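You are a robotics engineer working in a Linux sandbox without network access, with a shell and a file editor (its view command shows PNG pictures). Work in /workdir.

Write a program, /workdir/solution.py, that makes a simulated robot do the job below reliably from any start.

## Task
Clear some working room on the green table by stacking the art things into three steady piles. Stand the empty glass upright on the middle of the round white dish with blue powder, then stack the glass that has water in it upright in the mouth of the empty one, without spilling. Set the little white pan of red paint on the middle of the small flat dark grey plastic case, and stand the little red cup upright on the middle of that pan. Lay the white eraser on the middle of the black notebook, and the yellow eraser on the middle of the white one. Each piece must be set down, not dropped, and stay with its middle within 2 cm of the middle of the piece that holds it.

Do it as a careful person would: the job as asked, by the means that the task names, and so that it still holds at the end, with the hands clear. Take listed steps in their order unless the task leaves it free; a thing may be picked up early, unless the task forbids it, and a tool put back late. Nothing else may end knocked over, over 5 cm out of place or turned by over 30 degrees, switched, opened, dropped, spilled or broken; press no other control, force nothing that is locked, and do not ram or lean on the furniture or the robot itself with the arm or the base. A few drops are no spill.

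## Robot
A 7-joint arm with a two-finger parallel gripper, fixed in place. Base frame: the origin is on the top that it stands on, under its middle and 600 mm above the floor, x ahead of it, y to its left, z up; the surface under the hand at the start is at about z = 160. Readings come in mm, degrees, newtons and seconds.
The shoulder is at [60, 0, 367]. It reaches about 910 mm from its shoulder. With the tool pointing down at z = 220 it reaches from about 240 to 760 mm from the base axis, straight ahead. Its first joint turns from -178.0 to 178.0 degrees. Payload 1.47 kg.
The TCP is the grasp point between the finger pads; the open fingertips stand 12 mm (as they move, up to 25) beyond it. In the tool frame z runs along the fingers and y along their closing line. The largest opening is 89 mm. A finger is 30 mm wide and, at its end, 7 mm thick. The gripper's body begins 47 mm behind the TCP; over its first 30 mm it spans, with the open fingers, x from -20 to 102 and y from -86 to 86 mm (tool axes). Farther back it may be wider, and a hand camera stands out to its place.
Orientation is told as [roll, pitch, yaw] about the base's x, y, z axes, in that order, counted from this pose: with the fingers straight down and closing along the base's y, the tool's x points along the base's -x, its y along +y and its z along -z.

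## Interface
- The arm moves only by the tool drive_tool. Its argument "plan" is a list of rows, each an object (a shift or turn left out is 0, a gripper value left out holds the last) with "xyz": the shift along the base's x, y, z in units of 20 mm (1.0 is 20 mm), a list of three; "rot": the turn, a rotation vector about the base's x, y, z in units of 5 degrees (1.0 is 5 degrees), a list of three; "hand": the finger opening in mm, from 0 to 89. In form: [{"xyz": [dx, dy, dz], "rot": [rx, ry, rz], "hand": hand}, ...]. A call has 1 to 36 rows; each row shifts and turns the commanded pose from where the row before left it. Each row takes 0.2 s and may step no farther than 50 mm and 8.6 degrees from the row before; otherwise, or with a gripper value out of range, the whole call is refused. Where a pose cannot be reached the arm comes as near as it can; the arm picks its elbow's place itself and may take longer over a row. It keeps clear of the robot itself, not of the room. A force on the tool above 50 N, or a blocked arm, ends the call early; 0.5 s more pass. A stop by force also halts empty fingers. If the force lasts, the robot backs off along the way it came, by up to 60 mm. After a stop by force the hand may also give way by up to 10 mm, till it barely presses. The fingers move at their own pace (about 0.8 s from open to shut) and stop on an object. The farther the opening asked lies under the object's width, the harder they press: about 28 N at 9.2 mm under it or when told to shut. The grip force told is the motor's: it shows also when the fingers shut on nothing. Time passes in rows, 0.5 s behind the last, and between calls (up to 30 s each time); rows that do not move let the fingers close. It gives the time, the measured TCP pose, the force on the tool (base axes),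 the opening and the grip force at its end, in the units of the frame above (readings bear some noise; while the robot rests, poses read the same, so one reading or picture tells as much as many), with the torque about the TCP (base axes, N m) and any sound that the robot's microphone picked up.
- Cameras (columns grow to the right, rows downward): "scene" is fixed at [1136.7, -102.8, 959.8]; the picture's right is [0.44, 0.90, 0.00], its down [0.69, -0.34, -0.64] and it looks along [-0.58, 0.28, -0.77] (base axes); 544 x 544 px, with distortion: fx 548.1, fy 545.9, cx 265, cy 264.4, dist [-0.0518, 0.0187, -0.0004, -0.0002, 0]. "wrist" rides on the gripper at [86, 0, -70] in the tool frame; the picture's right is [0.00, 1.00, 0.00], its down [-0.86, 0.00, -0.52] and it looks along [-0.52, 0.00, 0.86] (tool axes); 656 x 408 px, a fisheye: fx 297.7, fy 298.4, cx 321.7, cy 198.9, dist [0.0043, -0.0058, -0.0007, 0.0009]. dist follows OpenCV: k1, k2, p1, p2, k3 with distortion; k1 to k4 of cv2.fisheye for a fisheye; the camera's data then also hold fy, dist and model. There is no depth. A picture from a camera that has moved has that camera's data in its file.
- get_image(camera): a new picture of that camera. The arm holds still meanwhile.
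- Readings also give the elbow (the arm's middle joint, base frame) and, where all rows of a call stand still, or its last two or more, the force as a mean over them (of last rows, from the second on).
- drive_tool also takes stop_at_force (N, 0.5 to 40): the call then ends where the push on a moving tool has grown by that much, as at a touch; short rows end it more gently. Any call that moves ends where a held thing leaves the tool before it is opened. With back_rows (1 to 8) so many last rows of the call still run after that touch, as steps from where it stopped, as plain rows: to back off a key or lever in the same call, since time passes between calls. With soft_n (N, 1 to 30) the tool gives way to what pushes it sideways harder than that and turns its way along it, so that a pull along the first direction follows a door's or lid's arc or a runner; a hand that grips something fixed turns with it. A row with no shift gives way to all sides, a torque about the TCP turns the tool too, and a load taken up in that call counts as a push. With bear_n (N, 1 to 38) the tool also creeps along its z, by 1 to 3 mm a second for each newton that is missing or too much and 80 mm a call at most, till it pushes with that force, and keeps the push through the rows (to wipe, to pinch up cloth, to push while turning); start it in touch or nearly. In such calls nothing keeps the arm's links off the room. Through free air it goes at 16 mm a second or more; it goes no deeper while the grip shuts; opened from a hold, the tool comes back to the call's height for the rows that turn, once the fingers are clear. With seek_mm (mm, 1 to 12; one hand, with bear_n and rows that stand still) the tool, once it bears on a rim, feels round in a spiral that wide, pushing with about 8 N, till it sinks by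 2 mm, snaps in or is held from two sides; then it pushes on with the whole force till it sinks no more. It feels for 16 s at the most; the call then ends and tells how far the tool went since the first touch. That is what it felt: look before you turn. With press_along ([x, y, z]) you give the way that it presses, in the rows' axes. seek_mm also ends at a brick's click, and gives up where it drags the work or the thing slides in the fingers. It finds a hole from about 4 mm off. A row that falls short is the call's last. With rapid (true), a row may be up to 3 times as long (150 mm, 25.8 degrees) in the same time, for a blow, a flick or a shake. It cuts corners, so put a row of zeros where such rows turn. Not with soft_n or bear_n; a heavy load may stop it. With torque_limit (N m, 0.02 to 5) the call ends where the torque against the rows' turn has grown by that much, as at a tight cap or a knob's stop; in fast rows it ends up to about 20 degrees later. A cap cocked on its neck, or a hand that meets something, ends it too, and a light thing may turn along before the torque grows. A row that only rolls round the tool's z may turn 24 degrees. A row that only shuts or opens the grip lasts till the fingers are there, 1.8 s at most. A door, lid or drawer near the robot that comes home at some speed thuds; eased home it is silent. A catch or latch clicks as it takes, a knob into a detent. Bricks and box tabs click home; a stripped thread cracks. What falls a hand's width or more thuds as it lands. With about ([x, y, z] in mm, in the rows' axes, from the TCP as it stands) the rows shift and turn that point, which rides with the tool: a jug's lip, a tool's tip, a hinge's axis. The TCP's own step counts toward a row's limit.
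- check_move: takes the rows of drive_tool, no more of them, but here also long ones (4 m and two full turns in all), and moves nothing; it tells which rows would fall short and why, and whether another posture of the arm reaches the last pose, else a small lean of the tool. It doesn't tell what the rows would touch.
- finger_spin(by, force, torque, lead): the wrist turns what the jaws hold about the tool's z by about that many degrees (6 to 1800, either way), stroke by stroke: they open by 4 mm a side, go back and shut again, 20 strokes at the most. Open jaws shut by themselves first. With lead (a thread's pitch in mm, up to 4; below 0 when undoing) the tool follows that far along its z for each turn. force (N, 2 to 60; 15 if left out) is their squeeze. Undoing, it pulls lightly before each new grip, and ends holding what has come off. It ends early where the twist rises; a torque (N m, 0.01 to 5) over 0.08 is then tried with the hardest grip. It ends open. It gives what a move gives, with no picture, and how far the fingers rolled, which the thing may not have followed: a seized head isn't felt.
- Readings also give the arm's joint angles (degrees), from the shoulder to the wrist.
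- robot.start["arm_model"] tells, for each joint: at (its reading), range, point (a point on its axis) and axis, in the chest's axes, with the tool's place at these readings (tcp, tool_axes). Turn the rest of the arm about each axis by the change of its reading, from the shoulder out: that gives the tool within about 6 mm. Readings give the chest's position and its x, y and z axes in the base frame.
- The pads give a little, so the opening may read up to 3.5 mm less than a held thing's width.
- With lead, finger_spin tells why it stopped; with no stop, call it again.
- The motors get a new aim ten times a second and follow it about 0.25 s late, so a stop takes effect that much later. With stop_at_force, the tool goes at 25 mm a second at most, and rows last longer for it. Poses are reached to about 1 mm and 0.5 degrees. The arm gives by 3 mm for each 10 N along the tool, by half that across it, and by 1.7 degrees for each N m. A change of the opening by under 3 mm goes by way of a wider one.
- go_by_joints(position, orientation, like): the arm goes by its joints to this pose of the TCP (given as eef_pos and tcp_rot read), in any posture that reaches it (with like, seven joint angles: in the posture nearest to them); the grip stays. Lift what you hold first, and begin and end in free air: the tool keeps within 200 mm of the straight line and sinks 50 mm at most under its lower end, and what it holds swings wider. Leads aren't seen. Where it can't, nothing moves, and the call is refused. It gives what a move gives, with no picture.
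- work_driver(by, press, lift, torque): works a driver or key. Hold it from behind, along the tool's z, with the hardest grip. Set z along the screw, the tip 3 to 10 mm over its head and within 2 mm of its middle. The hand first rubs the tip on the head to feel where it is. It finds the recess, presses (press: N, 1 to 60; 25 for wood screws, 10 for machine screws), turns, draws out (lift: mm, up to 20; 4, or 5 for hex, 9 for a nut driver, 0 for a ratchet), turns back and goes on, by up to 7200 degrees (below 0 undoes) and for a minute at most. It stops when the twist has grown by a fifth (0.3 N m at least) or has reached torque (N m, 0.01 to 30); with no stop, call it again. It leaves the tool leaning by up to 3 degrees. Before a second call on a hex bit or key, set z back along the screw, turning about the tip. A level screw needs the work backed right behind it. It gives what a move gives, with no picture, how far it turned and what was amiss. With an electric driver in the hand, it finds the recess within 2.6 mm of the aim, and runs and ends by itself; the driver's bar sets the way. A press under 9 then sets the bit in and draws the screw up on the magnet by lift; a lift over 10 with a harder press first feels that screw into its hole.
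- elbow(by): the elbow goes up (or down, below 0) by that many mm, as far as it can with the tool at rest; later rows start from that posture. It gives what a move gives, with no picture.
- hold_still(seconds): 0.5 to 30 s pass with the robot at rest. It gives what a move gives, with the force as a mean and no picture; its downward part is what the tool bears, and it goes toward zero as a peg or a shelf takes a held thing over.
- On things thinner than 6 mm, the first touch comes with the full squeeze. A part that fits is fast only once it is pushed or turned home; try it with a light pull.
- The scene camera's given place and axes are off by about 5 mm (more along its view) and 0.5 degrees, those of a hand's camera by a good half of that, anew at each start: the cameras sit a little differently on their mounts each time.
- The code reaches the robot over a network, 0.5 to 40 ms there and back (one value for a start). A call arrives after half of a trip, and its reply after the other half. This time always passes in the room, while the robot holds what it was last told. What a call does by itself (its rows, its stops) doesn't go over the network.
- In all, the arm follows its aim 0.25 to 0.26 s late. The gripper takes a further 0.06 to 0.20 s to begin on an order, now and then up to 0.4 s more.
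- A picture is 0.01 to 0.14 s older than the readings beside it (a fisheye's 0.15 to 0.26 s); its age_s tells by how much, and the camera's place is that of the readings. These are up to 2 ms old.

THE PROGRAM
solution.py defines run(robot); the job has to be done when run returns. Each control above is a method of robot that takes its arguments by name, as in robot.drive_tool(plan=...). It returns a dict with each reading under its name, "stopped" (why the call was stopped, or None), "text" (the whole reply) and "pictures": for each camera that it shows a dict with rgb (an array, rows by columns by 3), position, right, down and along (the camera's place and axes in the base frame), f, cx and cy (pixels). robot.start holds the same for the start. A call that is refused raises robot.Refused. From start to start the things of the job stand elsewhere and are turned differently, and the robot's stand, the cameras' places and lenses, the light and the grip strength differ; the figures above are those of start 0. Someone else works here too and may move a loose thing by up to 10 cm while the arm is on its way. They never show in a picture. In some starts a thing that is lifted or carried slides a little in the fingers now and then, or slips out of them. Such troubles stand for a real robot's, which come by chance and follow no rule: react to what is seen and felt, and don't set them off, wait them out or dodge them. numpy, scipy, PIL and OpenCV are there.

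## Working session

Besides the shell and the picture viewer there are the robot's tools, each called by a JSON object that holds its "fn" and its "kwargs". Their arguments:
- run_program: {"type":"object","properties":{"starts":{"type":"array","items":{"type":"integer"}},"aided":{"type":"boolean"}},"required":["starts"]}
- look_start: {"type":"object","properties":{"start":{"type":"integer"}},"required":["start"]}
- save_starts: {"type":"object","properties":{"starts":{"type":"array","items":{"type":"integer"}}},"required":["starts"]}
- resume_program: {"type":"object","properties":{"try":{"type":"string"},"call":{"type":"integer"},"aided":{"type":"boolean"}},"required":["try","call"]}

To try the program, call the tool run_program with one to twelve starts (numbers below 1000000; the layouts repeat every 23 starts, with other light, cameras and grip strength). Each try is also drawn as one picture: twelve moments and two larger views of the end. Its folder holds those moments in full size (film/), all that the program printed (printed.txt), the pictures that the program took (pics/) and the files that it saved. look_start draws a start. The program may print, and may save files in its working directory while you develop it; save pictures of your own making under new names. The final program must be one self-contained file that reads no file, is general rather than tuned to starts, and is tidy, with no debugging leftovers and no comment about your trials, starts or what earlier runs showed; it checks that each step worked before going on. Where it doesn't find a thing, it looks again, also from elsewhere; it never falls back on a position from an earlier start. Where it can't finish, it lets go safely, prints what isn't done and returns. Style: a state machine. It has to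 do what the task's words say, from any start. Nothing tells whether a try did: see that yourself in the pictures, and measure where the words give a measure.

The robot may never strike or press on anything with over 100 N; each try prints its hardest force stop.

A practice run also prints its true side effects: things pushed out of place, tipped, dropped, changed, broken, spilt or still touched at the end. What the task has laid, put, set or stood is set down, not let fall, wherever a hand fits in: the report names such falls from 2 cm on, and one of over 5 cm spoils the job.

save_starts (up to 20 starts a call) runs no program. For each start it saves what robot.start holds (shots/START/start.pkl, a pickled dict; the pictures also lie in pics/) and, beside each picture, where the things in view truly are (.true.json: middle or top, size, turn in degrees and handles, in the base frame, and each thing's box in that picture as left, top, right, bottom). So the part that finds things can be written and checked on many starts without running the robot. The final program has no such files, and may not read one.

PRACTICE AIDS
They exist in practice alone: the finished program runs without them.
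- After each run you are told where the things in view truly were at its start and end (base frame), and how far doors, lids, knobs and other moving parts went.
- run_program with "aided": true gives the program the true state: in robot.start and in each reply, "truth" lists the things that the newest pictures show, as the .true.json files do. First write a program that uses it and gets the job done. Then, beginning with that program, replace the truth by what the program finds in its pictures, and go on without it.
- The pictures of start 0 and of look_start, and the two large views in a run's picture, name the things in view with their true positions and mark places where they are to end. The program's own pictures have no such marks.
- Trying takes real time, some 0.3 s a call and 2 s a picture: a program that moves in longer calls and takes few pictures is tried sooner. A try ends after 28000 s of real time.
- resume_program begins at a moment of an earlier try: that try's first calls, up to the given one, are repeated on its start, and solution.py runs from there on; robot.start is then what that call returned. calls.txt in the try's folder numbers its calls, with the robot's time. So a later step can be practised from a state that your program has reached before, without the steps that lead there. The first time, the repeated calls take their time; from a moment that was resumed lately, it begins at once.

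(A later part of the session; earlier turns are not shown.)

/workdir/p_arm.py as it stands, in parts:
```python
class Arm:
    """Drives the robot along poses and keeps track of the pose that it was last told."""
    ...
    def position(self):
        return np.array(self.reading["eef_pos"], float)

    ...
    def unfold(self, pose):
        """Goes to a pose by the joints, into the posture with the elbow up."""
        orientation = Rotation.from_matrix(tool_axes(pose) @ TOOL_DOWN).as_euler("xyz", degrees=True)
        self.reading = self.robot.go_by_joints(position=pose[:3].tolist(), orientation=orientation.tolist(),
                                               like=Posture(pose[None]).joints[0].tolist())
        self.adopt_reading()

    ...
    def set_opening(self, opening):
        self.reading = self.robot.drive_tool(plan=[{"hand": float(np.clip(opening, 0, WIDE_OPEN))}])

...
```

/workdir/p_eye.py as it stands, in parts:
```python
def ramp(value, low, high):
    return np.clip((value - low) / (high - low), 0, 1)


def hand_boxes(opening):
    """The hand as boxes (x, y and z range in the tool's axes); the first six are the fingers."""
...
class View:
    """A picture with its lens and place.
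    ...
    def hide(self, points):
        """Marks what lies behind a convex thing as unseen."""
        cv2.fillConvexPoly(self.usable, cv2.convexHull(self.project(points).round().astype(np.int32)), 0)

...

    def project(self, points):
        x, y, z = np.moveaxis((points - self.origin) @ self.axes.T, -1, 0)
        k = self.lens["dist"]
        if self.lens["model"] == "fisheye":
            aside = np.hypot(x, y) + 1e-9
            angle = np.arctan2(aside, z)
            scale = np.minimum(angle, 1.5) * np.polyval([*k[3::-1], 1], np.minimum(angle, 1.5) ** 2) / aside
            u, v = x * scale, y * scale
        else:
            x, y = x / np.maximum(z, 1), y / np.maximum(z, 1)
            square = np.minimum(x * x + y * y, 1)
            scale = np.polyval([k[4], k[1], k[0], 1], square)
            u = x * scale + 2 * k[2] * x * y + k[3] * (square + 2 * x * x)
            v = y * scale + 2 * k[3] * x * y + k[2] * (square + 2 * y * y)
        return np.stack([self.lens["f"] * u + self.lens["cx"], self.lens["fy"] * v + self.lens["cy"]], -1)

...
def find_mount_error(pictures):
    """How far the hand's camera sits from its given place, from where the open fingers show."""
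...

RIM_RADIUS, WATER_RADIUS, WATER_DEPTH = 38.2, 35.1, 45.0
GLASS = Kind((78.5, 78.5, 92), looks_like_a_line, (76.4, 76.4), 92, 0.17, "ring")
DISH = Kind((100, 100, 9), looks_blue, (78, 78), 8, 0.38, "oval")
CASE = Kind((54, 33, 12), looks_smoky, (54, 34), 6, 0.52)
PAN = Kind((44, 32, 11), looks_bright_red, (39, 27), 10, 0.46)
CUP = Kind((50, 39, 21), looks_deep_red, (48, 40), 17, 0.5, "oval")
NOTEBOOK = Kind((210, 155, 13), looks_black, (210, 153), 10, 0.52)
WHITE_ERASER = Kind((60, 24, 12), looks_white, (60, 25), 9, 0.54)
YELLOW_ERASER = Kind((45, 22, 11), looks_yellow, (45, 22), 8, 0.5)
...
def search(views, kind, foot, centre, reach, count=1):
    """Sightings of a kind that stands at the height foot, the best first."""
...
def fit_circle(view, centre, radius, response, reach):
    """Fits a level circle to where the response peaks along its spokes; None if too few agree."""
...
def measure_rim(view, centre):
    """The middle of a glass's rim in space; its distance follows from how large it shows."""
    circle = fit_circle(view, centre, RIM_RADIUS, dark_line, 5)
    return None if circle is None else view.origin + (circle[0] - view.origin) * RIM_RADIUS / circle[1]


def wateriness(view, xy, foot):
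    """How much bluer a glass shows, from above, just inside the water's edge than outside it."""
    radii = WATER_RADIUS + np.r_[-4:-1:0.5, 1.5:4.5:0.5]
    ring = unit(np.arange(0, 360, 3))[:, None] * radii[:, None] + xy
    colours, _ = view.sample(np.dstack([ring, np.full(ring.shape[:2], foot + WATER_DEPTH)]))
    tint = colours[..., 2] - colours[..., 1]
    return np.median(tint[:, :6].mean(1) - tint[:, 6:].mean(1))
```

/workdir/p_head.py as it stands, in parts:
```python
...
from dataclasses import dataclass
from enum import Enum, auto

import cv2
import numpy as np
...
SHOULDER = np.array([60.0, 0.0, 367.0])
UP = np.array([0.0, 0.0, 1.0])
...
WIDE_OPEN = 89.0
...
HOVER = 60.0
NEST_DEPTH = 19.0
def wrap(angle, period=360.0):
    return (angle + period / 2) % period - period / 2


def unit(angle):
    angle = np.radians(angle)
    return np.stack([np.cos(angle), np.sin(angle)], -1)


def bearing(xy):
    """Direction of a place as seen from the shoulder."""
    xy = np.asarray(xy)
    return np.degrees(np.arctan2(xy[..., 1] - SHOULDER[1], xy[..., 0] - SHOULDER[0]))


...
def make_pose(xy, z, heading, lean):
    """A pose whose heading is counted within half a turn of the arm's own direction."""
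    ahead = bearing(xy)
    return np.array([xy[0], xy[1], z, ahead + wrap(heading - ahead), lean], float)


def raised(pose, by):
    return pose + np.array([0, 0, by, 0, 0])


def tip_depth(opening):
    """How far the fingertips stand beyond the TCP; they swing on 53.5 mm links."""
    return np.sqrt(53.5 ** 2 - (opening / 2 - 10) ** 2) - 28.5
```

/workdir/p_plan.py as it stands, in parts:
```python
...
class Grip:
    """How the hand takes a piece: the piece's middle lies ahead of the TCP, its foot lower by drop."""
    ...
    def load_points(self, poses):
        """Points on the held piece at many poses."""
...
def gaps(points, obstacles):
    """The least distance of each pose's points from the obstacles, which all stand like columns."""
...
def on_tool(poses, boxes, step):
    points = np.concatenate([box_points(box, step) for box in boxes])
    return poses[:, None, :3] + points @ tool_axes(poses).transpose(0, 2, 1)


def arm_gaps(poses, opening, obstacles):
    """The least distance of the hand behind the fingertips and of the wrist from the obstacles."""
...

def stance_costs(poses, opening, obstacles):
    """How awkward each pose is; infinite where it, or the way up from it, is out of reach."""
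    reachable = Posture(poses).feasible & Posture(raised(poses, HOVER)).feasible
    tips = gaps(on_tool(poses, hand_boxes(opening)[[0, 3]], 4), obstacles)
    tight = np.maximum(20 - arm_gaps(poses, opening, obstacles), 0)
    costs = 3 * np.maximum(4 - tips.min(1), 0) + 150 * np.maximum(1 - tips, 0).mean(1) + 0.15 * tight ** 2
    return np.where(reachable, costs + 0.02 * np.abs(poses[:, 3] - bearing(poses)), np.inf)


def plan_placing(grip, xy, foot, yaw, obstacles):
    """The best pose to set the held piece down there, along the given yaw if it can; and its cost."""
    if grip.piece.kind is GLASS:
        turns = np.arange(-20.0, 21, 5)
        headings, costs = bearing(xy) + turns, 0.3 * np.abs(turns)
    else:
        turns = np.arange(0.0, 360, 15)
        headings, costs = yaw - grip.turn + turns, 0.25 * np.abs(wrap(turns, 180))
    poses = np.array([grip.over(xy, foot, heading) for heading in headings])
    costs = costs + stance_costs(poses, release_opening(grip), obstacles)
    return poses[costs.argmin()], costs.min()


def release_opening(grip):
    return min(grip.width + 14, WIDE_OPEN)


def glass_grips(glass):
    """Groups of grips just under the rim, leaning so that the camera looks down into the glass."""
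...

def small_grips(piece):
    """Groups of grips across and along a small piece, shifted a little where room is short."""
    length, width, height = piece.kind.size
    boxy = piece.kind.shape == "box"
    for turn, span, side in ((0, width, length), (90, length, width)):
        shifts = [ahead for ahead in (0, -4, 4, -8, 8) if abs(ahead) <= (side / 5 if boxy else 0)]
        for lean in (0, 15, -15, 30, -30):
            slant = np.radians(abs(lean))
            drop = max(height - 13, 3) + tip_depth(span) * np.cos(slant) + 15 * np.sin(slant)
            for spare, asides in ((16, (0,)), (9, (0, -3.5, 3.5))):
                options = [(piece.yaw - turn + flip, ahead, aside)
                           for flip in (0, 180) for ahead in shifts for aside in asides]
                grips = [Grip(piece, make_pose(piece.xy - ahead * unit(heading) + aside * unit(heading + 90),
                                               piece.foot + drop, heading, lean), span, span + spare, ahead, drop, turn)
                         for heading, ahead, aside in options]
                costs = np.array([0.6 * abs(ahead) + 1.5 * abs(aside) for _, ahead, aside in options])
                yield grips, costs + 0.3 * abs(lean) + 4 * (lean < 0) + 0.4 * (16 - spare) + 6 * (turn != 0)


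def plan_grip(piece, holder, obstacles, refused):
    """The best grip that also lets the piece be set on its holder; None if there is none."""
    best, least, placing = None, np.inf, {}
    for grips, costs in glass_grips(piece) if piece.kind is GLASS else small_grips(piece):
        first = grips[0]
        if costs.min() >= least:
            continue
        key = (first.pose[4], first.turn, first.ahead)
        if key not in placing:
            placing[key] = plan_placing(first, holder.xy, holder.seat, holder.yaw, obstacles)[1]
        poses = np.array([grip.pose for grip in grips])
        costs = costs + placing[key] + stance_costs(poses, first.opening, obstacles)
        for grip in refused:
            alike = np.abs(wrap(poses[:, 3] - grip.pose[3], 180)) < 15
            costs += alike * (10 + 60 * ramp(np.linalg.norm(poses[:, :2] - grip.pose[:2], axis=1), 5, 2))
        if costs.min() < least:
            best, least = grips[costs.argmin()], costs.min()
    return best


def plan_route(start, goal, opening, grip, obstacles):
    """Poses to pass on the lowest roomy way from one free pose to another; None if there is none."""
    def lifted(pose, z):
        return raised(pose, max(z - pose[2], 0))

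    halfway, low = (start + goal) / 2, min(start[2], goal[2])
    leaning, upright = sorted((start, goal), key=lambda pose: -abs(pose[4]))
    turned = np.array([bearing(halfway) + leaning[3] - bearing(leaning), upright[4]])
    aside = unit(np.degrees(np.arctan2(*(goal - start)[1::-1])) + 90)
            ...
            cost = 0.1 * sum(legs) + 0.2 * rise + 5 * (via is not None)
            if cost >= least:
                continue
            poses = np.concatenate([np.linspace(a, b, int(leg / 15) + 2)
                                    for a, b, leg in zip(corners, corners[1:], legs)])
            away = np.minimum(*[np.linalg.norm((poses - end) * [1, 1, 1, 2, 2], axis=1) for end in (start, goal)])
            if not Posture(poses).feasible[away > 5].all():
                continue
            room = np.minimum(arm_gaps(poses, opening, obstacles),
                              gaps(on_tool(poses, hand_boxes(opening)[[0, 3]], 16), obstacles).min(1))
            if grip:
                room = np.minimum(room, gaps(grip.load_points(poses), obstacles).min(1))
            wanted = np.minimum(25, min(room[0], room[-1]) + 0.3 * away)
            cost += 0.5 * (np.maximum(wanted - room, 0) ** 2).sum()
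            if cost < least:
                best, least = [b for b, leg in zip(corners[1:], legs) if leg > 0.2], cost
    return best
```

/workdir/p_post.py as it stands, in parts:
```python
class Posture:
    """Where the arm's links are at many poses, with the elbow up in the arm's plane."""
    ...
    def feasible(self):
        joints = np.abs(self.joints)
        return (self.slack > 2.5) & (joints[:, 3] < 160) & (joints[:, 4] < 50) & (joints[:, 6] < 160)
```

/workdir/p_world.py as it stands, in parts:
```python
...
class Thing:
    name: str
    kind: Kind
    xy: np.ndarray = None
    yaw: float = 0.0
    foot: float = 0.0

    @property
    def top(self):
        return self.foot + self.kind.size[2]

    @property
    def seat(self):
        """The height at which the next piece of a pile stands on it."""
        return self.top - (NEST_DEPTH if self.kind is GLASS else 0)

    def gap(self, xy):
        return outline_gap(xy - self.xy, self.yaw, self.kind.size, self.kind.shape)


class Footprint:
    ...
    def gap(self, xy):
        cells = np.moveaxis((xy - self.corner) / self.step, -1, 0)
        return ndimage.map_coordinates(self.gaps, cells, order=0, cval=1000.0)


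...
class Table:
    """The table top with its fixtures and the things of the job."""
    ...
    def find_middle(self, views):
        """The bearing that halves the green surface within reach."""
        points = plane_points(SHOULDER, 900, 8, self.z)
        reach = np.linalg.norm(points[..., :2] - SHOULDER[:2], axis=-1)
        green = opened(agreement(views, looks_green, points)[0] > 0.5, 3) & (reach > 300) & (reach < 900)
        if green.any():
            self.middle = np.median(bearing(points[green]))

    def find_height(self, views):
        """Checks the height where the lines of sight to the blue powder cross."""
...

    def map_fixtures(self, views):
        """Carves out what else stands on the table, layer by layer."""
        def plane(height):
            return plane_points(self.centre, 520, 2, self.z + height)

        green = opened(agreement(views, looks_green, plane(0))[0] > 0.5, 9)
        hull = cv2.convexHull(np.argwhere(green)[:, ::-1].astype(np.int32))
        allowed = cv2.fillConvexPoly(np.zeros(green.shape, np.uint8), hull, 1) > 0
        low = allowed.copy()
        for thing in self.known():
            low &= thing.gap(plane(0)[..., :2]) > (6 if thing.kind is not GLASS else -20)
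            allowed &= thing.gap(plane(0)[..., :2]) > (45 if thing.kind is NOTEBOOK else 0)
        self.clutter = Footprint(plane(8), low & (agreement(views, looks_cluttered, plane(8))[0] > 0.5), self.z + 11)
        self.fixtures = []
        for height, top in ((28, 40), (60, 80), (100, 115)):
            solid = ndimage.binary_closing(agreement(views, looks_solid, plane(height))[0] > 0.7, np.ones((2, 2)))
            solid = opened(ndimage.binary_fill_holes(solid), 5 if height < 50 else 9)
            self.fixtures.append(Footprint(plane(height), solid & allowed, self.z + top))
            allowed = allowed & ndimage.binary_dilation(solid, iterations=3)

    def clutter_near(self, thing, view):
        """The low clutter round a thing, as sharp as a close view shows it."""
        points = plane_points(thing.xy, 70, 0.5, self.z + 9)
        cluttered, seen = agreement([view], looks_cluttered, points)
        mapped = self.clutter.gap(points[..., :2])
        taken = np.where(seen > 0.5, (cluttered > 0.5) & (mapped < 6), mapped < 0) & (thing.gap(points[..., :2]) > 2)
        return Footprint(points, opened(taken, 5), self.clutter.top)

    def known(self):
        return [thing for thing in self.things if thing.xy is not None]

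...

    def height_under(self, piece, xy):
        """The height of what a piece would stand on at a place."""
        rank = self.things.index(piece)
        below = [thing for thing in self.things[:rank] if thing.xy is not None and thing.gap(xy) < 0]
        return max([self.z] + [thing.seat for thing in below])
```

```bash
cd /workdir && python - <<'E'
s=open('p_plan.py').read()
a=s.index('def small_grips'); b=s.index('def plan_route')
s=s[:a]+'''def small_grips(piece):
    """Groups of grips across and along a small piece; leaning, shifted or askew where room is short."""
    length, width, height = piece.kind.size
    for skew, (turn, span, side), lean, (spare, asides) in product(
            (0, 15, -15), ((0, width, length), (90, length, width)), (0, 15, -15, 30, -30),
            ((16, (0,)), (9, (0, -3.5, 3.5)))):
        shifts = [ahead for ahead in (0, -4, 4, -8, 8) if abs(ahead) <= side / 5 * (piece.kind.shape == "box")]
        options = list(product((piece.yaw - turn - skew, piece.yaw - turn - skew + 180), shifts, asides))
        slant = np.radians(abs(lean))
        drop = max(height - 13, 3) + tip_depth(span) * np.cos(slant) + 15 * np.sin(slant)
        opening = span + spare + (0.26 * min(side, 30) if skew else 0)
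        grips = [Grip(piece, make_pose(piece.xy - ahead * unit(heading) + aside * unit(heading + 90),
                                       piece.foot + drop, heading, lean), span, opening, ahead, drop, turn)
                 for heading, ahead, aside in options]
        costs = np.array([0.6 * abs(ahead) + 1.5 * abs(aside) for _, ahead, aside in options])
        yield grips, costs + 0.3 * abs(lean) + 4 * (lean < 0) + 0.4 * (16 - spare) + 6 * (turn > 0) + abs(skew)


def plan_grip(piece, obstacles, now, refused=()):
    """The best grip that also lets the piece be set on its holder; None if there is none."""
    best, least, placing, holder = None, np.inf, {}, piece.holder
    for grips, costs in glass_grips(piece) if piece.kind is GLASS else small_grips(piece):
        first = grips[0]
        if costs.min() >= least:
            continue
        key = (first.pose[4], first.turn, first.ahead)
        if key not in placing:
            placing[key] = plan_placing(first, holder.xy, holder.seat, holder.yaw, obstacles, None)[1]
        poses = np.array([grip.pose for grip in grips])
        costs = costs + placing[key] + stance_costs(poses, first.opening, obstacles, now)
        for grip in refused:
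            alike = np.abs(wrap(poses[:, 3] - grip.pose[3], 180)) < 20
            costs += alike * (10 + 60 * ramp(np.linalg.norm(poses[:, :2] - grip.pose[:2], axis=1), 5, 2))
        if costs.min() < least:
            best, least = grips[costs.argmin()], costs.min()
    return best


'''+s[b:]
s=s.replace('''def stance_costs(poses, opening, obstacles):
    """How awkward each pose is; infinite where it, or the way up from it, is out of reach."""''','''def stance_costs(poses, opening, obstacles, now):
    """How awkward each pose is; infinite where it, or the way up from it, is out of reach."""''')
s=s.replace('''    return np.where(reachable, costs + 0.02''','''    if now is not None:
        costs += 3 * ramp(np.abs(poses[:, 3:] - now[3:]).sum(1), 3, 9)
    return np.where(reachable, costs + 0.02''')
s=s.replace('def plan_placing(grip, xy, foot, yaw, obstacles):','def plan_placing(grip, xy, foot, yaw, obstacles, now):').replace('stance_costs(poses, release_opening(grip), obstacles)','stance_costs(poses, release_opening(grip), obstacles, now)')
open('p_plan.py','w').write(s)
s=open('p_head.py').read()
s=s.replace('from enum import Enum, auto\n','from enum import Enum, auto\nfrom itertools import product\n')
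open('p_head.py','w').write(s)
s=open('p_world.py').read()
s=s.replace('''    kind: Kind
    xy:''','''    kind: Kind
    holder: "Thing" = None
    xy:''')
a=s.index('    def height_under')
s=s[:a]+'''    def height_under(self, thing, xy):
        """The height of what a thing would stand on at a place."""
        below = [other for other in self.known() if thing.holder and other.holder in (None, thing.holder.holder)
                 and (other.holder is None or other is thing.holder) and other.gap(xy) < 0]
        return max([self.z] + [other.seat for other in below])
'''
s=s.replace('''        below = [other for other in self.known() if thing.holder and other.holder in (None, thing.holder.holder)
                 and (other.holder is None or other is thing.holder) and other.gap(xy) < 0]
        return max([self.z] + [other.seat for other in below])''','''        below = [other for other in self.known() if other is thing.holder or (thing.holder and not other.holder)]
        return max([self.z] + [other.seat for other in below if other.gap(xy) < 0])''')
open('p_world.py','w').write(s)
E
cat > p_job.py <<'E'


class State(Enum):
    SURVEY = auto()
    TELL_GLASSES = auto()
    NEXT_STEP = auto()
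    APPROACH = auto()
    TAKE = auto()
    CARRY = auto()
    SET_DOWN = auto()
    NEST = auto()
    RELEASE = auto()
    CHECK = auto()
    RECOVER = auto()
    PUT_BACK = auto()
    INSPECT = auto()
    PARK = auto()
    DONE = auto()


class Setback(Exception):
    """Something did not go as planned; lost is the thing that could not be found, if any."""

    def __init__(self, reason, lost=None):
        super().__init__(reason)
        self.lost = lost


def distance(a, b):
    return float(np.linalg.norm(np.subtract(a[:2], b[:2])))


class Job:
    """The state machine: each state is the method of its name and returns the next state."""

    TRIES = 7
    TOUCH = 3.0
    SQUEEZE = 8.5
    # Places to survey from: distance from the shoulder, bearing from the table's middle, lean.
    NEAR_VIEWS = ((420, 22, 22), (420, 0, 22), (420, -22, 22))
    FAR_VIEWS = ((690, -20, 31), (690, 0, 31), (690, 20, 31))
    MORE_VIEWS = ((740, 10, 40), (740, -12, 40), (560, -10, 28), (560, 12, 28), (540, 36, 28), (350, 8, 22))
    # Shifts of the hand for further looks at one thing: ahead, aside, up.
    OTHER_LOOKS = ((0, 0, 0), (-45, 0, 45), (-70, 70, 100), (-70, -70, 100), (60, 0, 100))

    def __init__(self, robot):
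        self.robot = robot
        self.arm = Arm(robot)
        dish, case, notebook = Thing("dish", DISH), Thing("grey case", CASE), Thing("notebook", NOTEBOOK)
        self.empty = Thing("empty glass", GLASS, dish)
        self.full = Thing("glass of water", GLASS, self.empty)
        pan, white = Thing("paint pan", PAN, case), Thing("white eraser", WHITE_ERASER, notebook)
        self.pieces = [self.empty, self.full, pan, Thing("red cup", CUP, pan),
                       white, Thing("yellow eraser", YELLOW_ERASER, white)]
        self.table = Table([dish, case, notebook] + self.pieces)
        self.mount_error = None
        self.glasses_told = self.inspected = False
        self.placed = set()
        self.setbacks = dict.fromkeys([None] + self.pieces, 0)
        self.setback = None
        self.piece = self.plan = self.grip = self.target = self.held_opening = None
        self.refused = []

    def run(self):
        state = State.SURVEY
        while state is not State.DONE:
            try:
                state = getattr(self, state.name.lower())()
            except (Setback, self.robot.Refused) as setback:
                print(f"{state.name}: {setback}")
                self.setback = setback
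                self.setbacks[self.piece] += 1
                stuck = state is State.PARK or self.setbacks[self.piece] > self.TRIES + 3
                state = State.DONE if stuck else State.RECOVER
        for piece in self.pieces:
            if piece not in self.placed:
                print(f"Not done: the {piece.name} is not on the {piece.holder.name}.")
        if len(self.placed) == len(self.pieces):
            print("All three piles stand.")

    # States

    def survey(self):
        """Looks over the table from above, for all things whose place is not known."""
        if self.arm.aim is None:
            self.table.find_middle([View(picture) for picture in self.robot.start["pictures"].values()])
            self.arm.unfold(self.lookout(420, 0, 22))
        self.arm.set_opening(WIDE_OPEN)
        pictures = [self.picture_from(*place) for place in self.NEAR_VIEWS + self.FAR_VIEWS]
        first = self.mount_error is None
        if first:
            self.mount_error = find_mount_error(pictures)
        views = [View(picture, WIDE_OPEN, self.mount_error) for picture in pictures]
        if first:
            self.table.find_height(views)
        if not self.table.locate(views):
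            more = [View(self.picture_from(*place), WIDE_OPEN, self.mount_error) for place in self.MORE_VIEWS]
            views += more
            if not self.table.locate(more):
                self.table.locate(views)
        self.table.map_fixtures(views)
        return State.NEXT_STEP

    def next_step(self):
        for piece in self.pieces:
            footing = piece.holder.xy is not None and (piece.holder in self.placed or not piece.holder.holder)
            if piece not in self.placed and piece.xy is not None and footing and self.setbacks[piece] < self.TRIES:
                if piece is not self.piece:
                    self.piece, self.refused = piece, []
                return State.TELL_GLASSES if piece.kind is GLASS and not self.glasses_told else State.APPROACH
        self.piece = None
        return State.PARK if self.inspected else State.INSPECT

    def tell_glasses(self):
        """Looks down into the glasses to see which of them holds the water."""
        tints = {self.full: WATER_TINT}
        for glass in (self.full, self.empty):
            if glass.xy is not None:
                view = self.hover_over(glass)
                tints[glass] = wateriness(view, glass.xy, glass.foot)
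        if tints[self.empty] > tints[self.full]:
            self.empty.xy, self.full.xy = self.full.xy, self.empty.xy
        self.glasses_told = True
        return State.NEXT_STEP

    def approach(self):
        self.hover_over(self.piece)
        return State.TAKE

    def take(self):
        """Lowers the open fingers round the piece, shuts them and lifts it."""
        grip, piece = self.plan, self.piece
        self.move(raised(grip.pose, HOVER), 60)
        level_with_top = raised(grip.pose, piece.kind.size[2] - grip.drop + 32)
        if self.move(level_with_top, 20, self.TOUCH) or self.move(grip.pose, 8, self.TOUCH):
            short = self.arm.position[2] - grip.pose[2]
            if short > 2.5:
                self.refused.append(grip)
                raise Setback(f"the fingers met something {short:.0f} mm short of the {piece.name}")
            grip.drop += short + 1
            self.move(raised(self.arm.aim, 1), 10)
        self.arm.set_opening(grip.width - self.SQUEEZE)
        if not grip.width - 5 < self.arm.opening < grip.width + 7:
            self.refused.append(grip)
            self.arm.set_opening(grip.opening)
            raise Setback(f"the fingers did not close on the {piece.name}")
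        self.grip, self.held_opening = grip, self.arm.opening
        self.move(raised(self.arm.aim, 30), 40)
        return State.CARRY

    def carry(self):
        """Brings the piece over its holder, until the holder is seen where it was expected."""
        piece, holder = self.piece, self.piece.holder
        for _ in range(5):
            self.aim_at(holder.xy, holder.seat, holder.yaw)
            before = holder.xy
            if holder.kind is GLASS:
                view = self.find(holder, shifted(self.target, -90, 0, NEST_DEPTH + 25))
            else:
                view = self.find(holder, raised(self.target, 45))
            if piece.kind is GLASS:
                self.measure_held_glass(view)
            if distance(before, holder.xy) < (2.5 if holder.kind is GLASS else max(5, holder.kind.size[1] / 16)):
                if holder.kind is GLASS:
                    # The earlier sighting, from straight above, is the finer one.
                    holder.xy = before
                self.aim_at(holder.xy, holder.seat, holder.yaw)
                return State.NEST if holder.kind is GLASS else State.SET_DOWN
        raise Setback(f"the {holder.name} is seen at ever new places")

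    def set_down(self):
        self.travel(raised(self.target, 30))
        miss = self.lower_until_touch(self.target, 5)
        if miss is None or miss > 14:
            raise Setback(f"the {self.piece.name} did not meet the {self.piece.holder.name} at the right height")
        return State.RELEASE

    def nest(self):
        """Centres the held glass's base over the other's mouth by eye and lets it slide in."""
        mouth = self.piece.holder
        self.travel(raised(self.target, NEST_DEPTH + 20))
        for nudge in [np.zeros(2)] * 2 + [unit(angle) for angle in (0, 180, 90, 270)]:
            for _ in range(5):
                base = self.measure_held_glass(self.look())
                error = np.r_[mouth.xy + nudge, mouth.top + 4] - base
                if np.linalg.norm(error[:2]) < 0.4 and abs(error[2]) < 2:
                    break
                self.move(self.arm.aim + np.r_[error, 0, 0], 25)
            self.target = np.r_[self.arm.aim[:2], mouth.seat + self.grip.drop, self.arm.aim[3:]]
            miss = self.lower_until_touch(self.target, 7)
            if miss is None:
                raise Setback("the glass of water did not meet the empty glass")
            if miss < 6:
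                return State.RELEASE
            self.move(raised(self.target, NEST_DEPTH + 4), 15)
        raise Setback("the glass of water stops on the rim of the empty glass")

    def release(self):
        self.let_go(self.piece.holder.seat)
        return State.CHECK

    def check(self):
        """Looks whether the piece stands on the middle of its holder."""
        piece, holder = self.piece, self.piece.holder
        view = self.find(piece, self.arm.aim)
        if holder.kind in (DISH, NOTEBOOK):
            self.table.sight(holder, view)
        off = distance(piece.xy, holder.xy)
        limit = 6 if holder.kind is GLASS else min(0.3 * holder.kind.size[1], 12)
        last_try = self.setbacks[piece] >= self.TRIES - 1
        if off > (17 if last_try else limit) or abs(piece.foot - holder.seat) > 7:
            raise Setback(f"the {piece.name} is {off:.0f} mm off the middle of the {holder.name}")
        self.placed.add(piece)
        print(f"The {piece.name} is on the {holder.name}, {off:.0f} mm from its middle.")
        return State.NEXT_STEP

    def recover(self):
        """Gets clear of whatever happened, and chooses how to go on."""
        lost = getattr(self.setback, "lost", None)
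        if self.arm.aim is not None:
            self.move(raised(self.arm.aim, np.clip(self.clear_height() - self.arm.aim[2], 0, HOVER)), 40)
        if self.grip:
            return State.PUT_BACK if lost or self.setbacks[self.piece] >= self.TRIES else State.CARRY
        if lost:
            lost.xy, self.setback = None, None
            self.placed.discard(lost)
        return State.SURVEY if lost or not self.table.fixtures else State.NEXT_STEP

    def put_back(self):
        """Sets the held piece down where it was taken."""
        pose = self.grip.pose
        self.travel(raised(pose, 40))
        self.lower_until_touch(pose, 25)
        self.let_go(self.table.height_under(self.piece, self.piece.xy))
        return State.RECOVER

    def inspect(self):
        """Looks at each pile once more; a top piece that has moved is done again."""
        self.inspected = True
        for piece in self.pieces[1::2]:
            if piece in self.placed:
                reach = np.clip(distance(piece.xy, SHOULDER) - 40, 380, 740)
                view = View(self.picture_from(reach, bearing(piece.xy) - self.table.middle, 35),
                            self.arm.opening, self.mount_error)
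                if not search([view], piece.kind, piece.foot, piece.xy, 10):
                    self.placed.discard(piece)
                    self.piece = piece
                    self.inspected = False
                    self.hover_over(piece)
                    return State.CHECK
        return State.PARK

    def park(self):
        self.travel(self.lookout(420, 0, 22))
        return State.DONE

    # Looking

    def lookout(self, reach, turn, lean):
        heading = self.table.middle + turn
        return make_pose(SHOULDER[:2] + reach * unit(heading), self.table.z + 310, heading, lean)

    def picture(self):
        return self.robot.get_image(camera="wrist")["pictures"]["wrist"]

    def picture_from(self, reach, turn, lean):
        self.travel(self.lookout(reach, turn, lean))
        return self.picture()

    def look(self):
        view = View(self.picture(), self.arm.opening, self.mount_error)
        if self.grip and self.piece.kind is not GLASS:
            view.hide(self.grip.load_points(self.arm.pose[None])[0])
        return view

    def find(self, thing, pose):
        """Looks for a thing from a pose and, failing that, from round about; gives the view that shows it."""
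        for shift in self.OTHER_LOOKS:
            place = shifted(pose, *shift)
            if any(shift) and not self.roomy(place):
                continue
            self.travel(place)
            view = self.look()
            if self.table.sight(thing, view):
                return view
        raise Setback(f"the {thing.name} is not to be seen", thing)

    def hover_over(self, piece):
        """Follows a piece until it is seen lying still under the fingers; keeps the grip as the plan."""
        clutter, view, settled = self.table.clutter, None, False
        for round_ in range(7):
            self.plan = plan_grip(piece, self.table.obstacles(piece) + [clutter], self.arm.aim, self.refused)
            if self.plan is None:
                raise Setback(f"the {piece.name} is out of reach")
            hover = raised(self.plan.pose, HOVER)
            if settled and (np.abs(hover - self.arm.aim).max() < 9 or round_ > 3):
                self.travel(hover)
                self.arm.set_opening(self.plan.opening)
                return view
            if self.plan.opening < self.arm.opening - 5:
                self.arm.set_opening(self.plan.opening)
            before = piece.xy
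            view = self.find(piece, hover)
            clutter, settled = self.table.clutter_near(piece, view), distance(before, piece.xy) < 6
        raise Setback(f"the {piece.name} is seen at ever new places")

    def measure_held_glass(self, view):
        """Where the held glass's base is, from its rim and its water; notes how it sits in the fingers."""
        glass, pose = self.piece, self.arm.pose
        rim = measure_rim(view, np.r_[glass.xy, glass.top])
        if rim is None:
            return np.r_[glass.xy, glass.foot]
        base = rim - UP * GLASS.size[2]
        water = glass is self.full and fit_circle(view, base + UP * WATER_DEPTH, WATER_RADIUS, water_edge, 4)
        if water and abs(water[1] - WATER_RADIUS) < 1.5:
            base[:2] += (water[0] - rim)[:2] * GLASS.size[2] / (GLASS.size[2] - WATER_DEPTH)
        self.grip.ahead, self.grip.drop = (base - pose[:3])[:2] @ unit(pose[3]), pose[2] - base[2]
        return base

    # Moving

    def clear_height(self):
        """A height of the TCP at which the fingers and their load are over what they worked on."""
        if self.grip:
            return max(self.grip.pose[2], self.piece.holder.top + self.grip.drop) + 25
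        return self.plan.pose[2] + HOVER if self.plan else 0

    def roomy(self, pose):
        obstacles = self.table.obstacles(self.piece if self.grip else None)
        return Posture(pose[None]).feasible[0] and room(pose[None], self.arm.opening, self.grip, obstacles)[0] > 10

    def aim_at(self, xy, foot, yaw):
        self.target, cost = plan_placing(self.grip, xy, foot, yaw, self.table.obstacles(self.piece), self.arm.aim)
        if np.isinf(cost):
            raise Setback(f"the {self.piece.holder.name} is out of reach", self.piece.holder)

    def travel(self, goal):
        obstacles = self.table.obstacles(self.piece if self.grip else None)
        route = plan_route(self.arm.aim, goal, self.arm.opening, self.grip, obstacles)
        if route is None:
            raise Setback("there is no way for the arm")
        for pose in route:
            self.move(pose, 150 if not self.grip else 70 if self.piece.kind is GLASS else 100)

    def move(self, goal, speed, touch=None):
        """One straight move that watches the held piece; tells whether it ended at a touch."""
        stopped = self.arm.move(goal, speed, touch)
        if self.grip:
            piece, pose = self.piece, self.arm.pose
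            piece.xy = pose[:2] + self.grip.ahead * unit(pose[3])
            piece.foot, piece.yaw = pose[2] - self.grip.drop, pose[3] + self.grip.turn
            if self.arm.opening < self.held_opening - 4:
                self.grip, self.refused = None, []
                piece.foot = self.table.height_under(piece, piece.xy)
                raise Setback(f"the {piece.name} slipped out of the fingers")
        if stopped and touch is None:
            raise Setback(f"the move was cut short: {stopped}")
        return bool(stopped)

    def lower_until_touch(self, pose, beyond):
        """Sinks gently to a pose or a little beyond; how far over it the touch came, or None."""
        if self.move(raised(pose, -beyond), 7, self.TOUCH):
            return self.arm.position[2] - pose[2]
        return None

    def let_go(self, foot):
        self.arm.set_opening(release_opening(self.grip))
        self.grip, self.piece.foot = None, foot
        self.move(raised(self.arm.aim, HOVER), 50)


def run(robot):
    Job(robot).run()
E
python - <<'E'
s=open('/workdir/p_head.py').read()
s=s.replace('''def tip_depth(''','''def shifted(pose, ahead, aside, up):
    return pose + np.r_[ahead * unit(pose[3]) + aside * unit(pose[3] + 90), up, 0, 0]


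def tip_depth(''')
open('/workdir/p_head.py','w').write(s)
s=open('/workdir/p_eye.py').read()
s=s.replace('RIM_RADIUS, WATER_RADIUS, WATER_DEPTH = 38.2, 35.1, 45.0','RIM_RADIUS, WATER_RADIUS, WATER_DEPTH, WATER_TINT = 38.2, 35.1, 45.0, 0.016')
open('/workdir/p_eye.py','w').write(s)
s=open('/workdir/p_plan.py').read()
s=s.replace('''            room = np.minimum(arm_gaps(poses, opening, obstacles),
                              gaps(on_tool(poses, hand_boxes(opening)[[0, 3]], 16), obstacles).min(1))
            if grip:
                room = np.minimum(room, gaps(grip.load_points(poses), obstacles).min(1))
            wanted = np.minimum(25, min(room[0], room[-1]) + 0.3 * away)
            cost += 0.5 * (np.maximum(wanted - room, 0) ** 2).sum()
''','''            free = room(poses, opening, grip, obstacles)
            wanted = np.minimum(25, min(free[0], free[-1]) + 0.3 * away)
            cost += 0.5 * (np.maximum(wanted - free, 0) ** 2).sum()
''')
s=s.replace('''def stance_costs(''','''def room(poses, opening, grip, obstacles):
    """The least distance of the arm, the fingers and their load from the obstacles."""
    points = on_tool(poses, hand_boxes(opening)[[0, 3]], 16)
    if grip:
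        points = np.concatenate([points, grip.load_points(poses)], 1)
    return np.minimum(arm_gaps(poses, opening, obstacles), gaps(points, obstacles).min(1))


def stance_costs(''',1)
open('/workdir/p_plan.py','w').write(s)
s=open('/workdir/p_world.py').read()
s=s.replace('''    def map_fixtures(''','''    def locate(self, views):
        """Searches the whole table for the things whose place is not known; tells whether all are now."""
        for thing in self.things:
            if thing.xy is None:
                found = [one for one in search(views, thing.kind, self.z, self.centre, 520, 3)
                         if np.linalg.norm(one.xy - SHOULDER[:2]) < 930 and not self.is_twin(thing, one.xy)]
                if found:
                    thing.xy, thing.yaw, thing.foot = found[0].xy, found[0].yaw, self.height_under(thing, found[0].xy)
        return len(self.known()) == len(self.things)

    def is_twin(self, thing, xy):
        """Whether a place is that of another thing of the same look, beside which this one stands."""
        return any(other is not thing and other.kind is thing.kind and other.gap(xy) < 0
                   and not (other is thing.holder and thing.foot > other.foot + 40) for other in self.known())

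    def sight(self, thing, view):
        """Finds a thing near its last place in a close view; tells whether it is there to be seen."""
        found = [one for one in search([view], thing.kind, thing.foot, thing.xy, 135, 2)
                 if not self.is_twin(thing, one.xy) and (thing.kind is not GLASS or one.score > 0.28)]
        if not found:
            return False
        best = max(found, key=lambda one: one.score + 0.1 * (np.linalg.norm(one.xy - thing.xy) < 15))
        foot = self.height_under(thing, best.xy)
        if thing.kind is GLASS:
            rim = measure_rim(view, np.r_[best.xy, thing.top])
            if rim is not None and abs(rim[2] - thing.top) < 4:
                best.xy, foot = view.on_level(rim, thing.top), thing.foot
            elif rim is not None:
                best.xy, foot = rim[:2], rim[2] - GLASS.size[2]
        elif foot != thing.foot:
            best.xy = view.on_level(np.r_[best.xy, thing.foot + thing.kind.level], foot + thing.kind.level)
        thing.xy, thing.yaw, thing.foot = best.xy, best.yaw, foot
        return True

    def map_fixtures(''')
open('/workdir/p_world.py','w').write(s)
s=open('/workdir/p_eye.py').read()
s=s.replace('''    def project(self, points):''','''    def on_level(self, point, z):
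        """Where the line of sight through a point crosses a height."""
        return (self.origin + (point - self.origin) * (z - self.origin[2]) / (point[2] - self.origin[2]))[:2]

    def project(self, points):''')
open('/workdir/p_eye.py','w').write(s)
E
cat > p_dev.py <<'E'


# ---- development tracing (not part of the final program)
def run(robot):
    import pickle, time, traceback
    T=open('trace.txt','w'); log=[]; truth={}
    def P(*a): print(*a,file=T,flush=True)
    def r(x,n=1): return np.round(np.array(x,float),n).tolist()
    TN={'dish':'chalk powder dish','grey case':'chalk case','notebook':'notebook','empty glass':'spare glass','glass of water':'water glass','paint pan':'watercolour pan','red cup':'mixing cup','white eraser':'sleeved eraser','yellow eraser':'soft art eraser'}
    def note(o):
        for t in o.get('truth') or []:
            if t['name'] in TN.values():
                old=truth.get(t['name'])
                if old and (distance(old['centre'],t['centre'])>4 or abs(old.get('tilt',0)-t.get('tilt',0))>3) and not (job.piece and TN[job.piece.name]==t['name'] and job.grip): P('  TRUTH',t['name'],old['centre'],'->',t['centre'],'tilt',t.get('tilt'))
                truth[t['name']]=t
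    class R:
        Refused=robot.Refused; start=robot.start
        def __getattr__(s,n):
            def f(**k):
                o=getattr(robot,n)(**k); note(o); s.calls=s.__dict__.get('calls',0)+1
                if n=='get_image':
                    log.append((job.state,o['pictures']['wrist'],dict(job.arm.reading,truth=None,pictures=None),o.get('truth'),job.piece and job.piece.name,job.grip and (job.grip.ahead,job.grip.drop,job.grip.turn)))
                    P(f'  #{s.calls} picture',len(log)-1)
                else: P(f'  #{s.calls}',n[:5],o['time'],r(o['eef_pos']),'F',r(o['force']),'op',o['opening'],'j',r(o['joint angles'],0),k.get('stop_at_force') or '',(o['stopped'] or '')[:150],o.get('sound') or o.get('sounds') or '')
                if 'heard' in o.get('text','') or 'ound' in o.get('text',''): P('  TEXT',o['text'][-200:])
                return o
            return f
    job=Job(R()); job.state=None; note(robot.start)
    def wrap_state(name):
        f=getattr(job,name)
        def g():
            job.state=name; P(name.upper(),job.piece and job.piece.name or '')
            if name=='take': p=job.plan; P('  plan',r(p.pose),'w',p.width,'open',r(p.opening),'ahead',p.ahead,'turn',p.turn,'room',r(arm_gaps(p.pose[None],p.opening,job.table.obstacles(job.piece))))
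            try: out=f()
            except Exception as e: P('  SETBACK',e); raise
            if name=='survey': P('  mount',r(job.mount_error),'mid',r(job.table.middle),job.table.z,[(t.name,t.xy is not None and err(t)) for t in job.table.things])
            return out
        setattr(job,name,g)
    def err(t): return r(t.xy-truth[TN[t.name]]['centre'][:2]) if TN[t.name] in truth else r(t.xy)
    for s in State:
        if s is not State.DONE: wrap_state(s.name.lower())
    G=globals(); search0=G['search']; last=[]
    def search1(*a):
        o=search0(*a); last[:]=o; return o
    G['search']=search1
    sight0=job.table.sight
    def sight(t,v):
        ok=sight0(t,v); P('  sight',t.name,ok,r(t.xy),r(t.foot),'err',err(t),'scores',r([o.score for o in last],2)); return ok
    job.table.sight=sight
    m0=job.measure_held_glass
    def m(v):
        rim=measure_rim(v,np.r_[job.piece.xy,job.piece.top]); b=m0(v); P('  base',r(b,2),'to holder',r(b[:2]-job.piece.holder.xy,2),'tilt',rim is not None and r(b[:2]-rim[:2],2),'ahead',r(job.grip.ahead),'drop',r(job.grip.drop)); return b
    job.measure_held_glass=m
    w0=G['wateriness']
    def w(*a):
        o=w0(*a); P('  tint',r(o,3)); return o
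    G['wateriness']=w
    t0=time.time()
    try: job.run()
    except Exception: print(traceback.format_exc()[-900:])
    finally:
        G['search'],G['wateriness']=search0,w0
        pickle.dump(log,open('log.pkl','wb')); print('pics',len(log),'real',round(time.time()-t0),'cpu',round(time.process_time()))
E
cat > mk.sh <<'E'
cd /workdir; cat p_head.py p_post.py p_arm.py p_eye.py p_world.py p_plan.py p_job.py > solution.py
[ "$1" = final ] || cat p_dev.py >> solution.py
python -c "import ast;ast.parse(open('solution.py').read())" && wc -l solution.py
E
sh mk.sh
```

```text
1266 solution.py
```

{"fn": "run_program", "kwargs": {"starts": [0], "aided": true}}

```text
start 0: the program ran to its end; ended at 504 s after 229 calls; force stops 0; side effects: none; picture: runs/011_start0/film.png
truly, at the start (base frame, mm): spare glass middle [699.0, 276.0, 206.0], turned -2.0 degrees; chalk powder dish middle [855.0, 246.0, 165.0], turned -170.0 degrees; water glass middle [916.0, 50.0, 206.0], turned -99.0 degrees; watercolour pan middle [409.0, 100.0, 166.0], turned -66.0 degrees; chalk case middle [588.0, 264.0, 165.0], turned -91.0 degrees; mixing cup middle [440.0, 224.0, 170.0], turned -125.0 degrees; sleeved eraser middle [706.0, 200.0, 166.0], turned 180.0 degrees; notebook middle [475.0, 430.0, 167.0], turned 3.0 degrees; soft art eraser middle [453.0, 281.0, 166.0], turned 180.0 degrees; electric pencil sharpener plug middle [450.0, -5.0, 175.0], turned 180.0 degrees; light box power button middle [445.0, -95.0, 182.0], slid to -0.0 (shut 0.0, open 2.0); electric pencil sharpener cord middle [545.0, 34.0, 168.0]; electric pencil sharpener middle [700.0, 5.0, 216.0], turned 180.0 degrees
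truly, at the end (base frame, mm): spare glass middle [857.0, 245.0, 215.0], turned -8.0 degrees; chalk powder dish middle [855.0, 246.0, 165.0], turned -170.0 degrees; water glass middle [857.0, 245.0, 288.0], turned -86.0 degrees; watercolour pan middle [589.0, 263.0, 178.0], turned -93.0 degrees; chalk case middle [588.0, 264.0, 165.0], turned -91.0 degrees; mixing cup middle [439.0, 224.0, 170.0], turned -125.0 degrees; sleeved eraser middle [477.0, 430.0, 179.0], turned -87.0 degrees; notebook middle [475.0, 430.0, 167.0], turned 3.0 degrees; soft art eraser middle [475.0, 429.0, 191.0], turned 93.0 degrees; electric pencil sharpener plug middle [450.0, -5.0, 175.0], turned 180.0 degrees; electric pencil sharpener cord middle [545.0, 34.0, 168.0]; chalk case lid middle [588.0, 264.0, 171.0], turned to -0.0 degrees (shut 0.0, open 140.0); light box power button middle [445.0, -95.0, 182.0], slid to -0.0 (shut 0.0, open 2.0); electric pencil sharpener middle [700.0, 5.0, 216.0], turned 180.0 degrees; shavings drawer middle [700.0, 27.0, 186.0], turned 180.0 degrees
truly, parts that move: light box power button slides from 0 (shut) to 2 (open) mm: -0 at the start, -0 to -0 on the way, -0 at the end; chalk case lid turns from 0 (shut) to 140 (open) degrees: -0 at the start, -0 to -0 on the way, -0 at the end
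The empty glass is on the dish, 5 mm from its middle.
The glass of water is on the empty glass, 0 mm from its middle.
The paint pan is on the grey case, 1 mm from its middle.
CARRY: the paint pan is seen at ever new places
CARRY: the paint pan is seen at ever new places
CARRY: the paint pan is seen at ever new places
CARRY: the paint pan is seen at ever new places
CARRY: the paint pan is seen at ever new places
CARRY: the paint pan is seen at ever new places
CARRY: the paint pan is seen at ever new places
The white eraser is on the notebook, 0 mm from its middle.
The yellow eraser is on the white eraser, 1 mm from its middle.
Not done: the red cup is not on the paint pan.
pics 69 real 787 cpu 114
```

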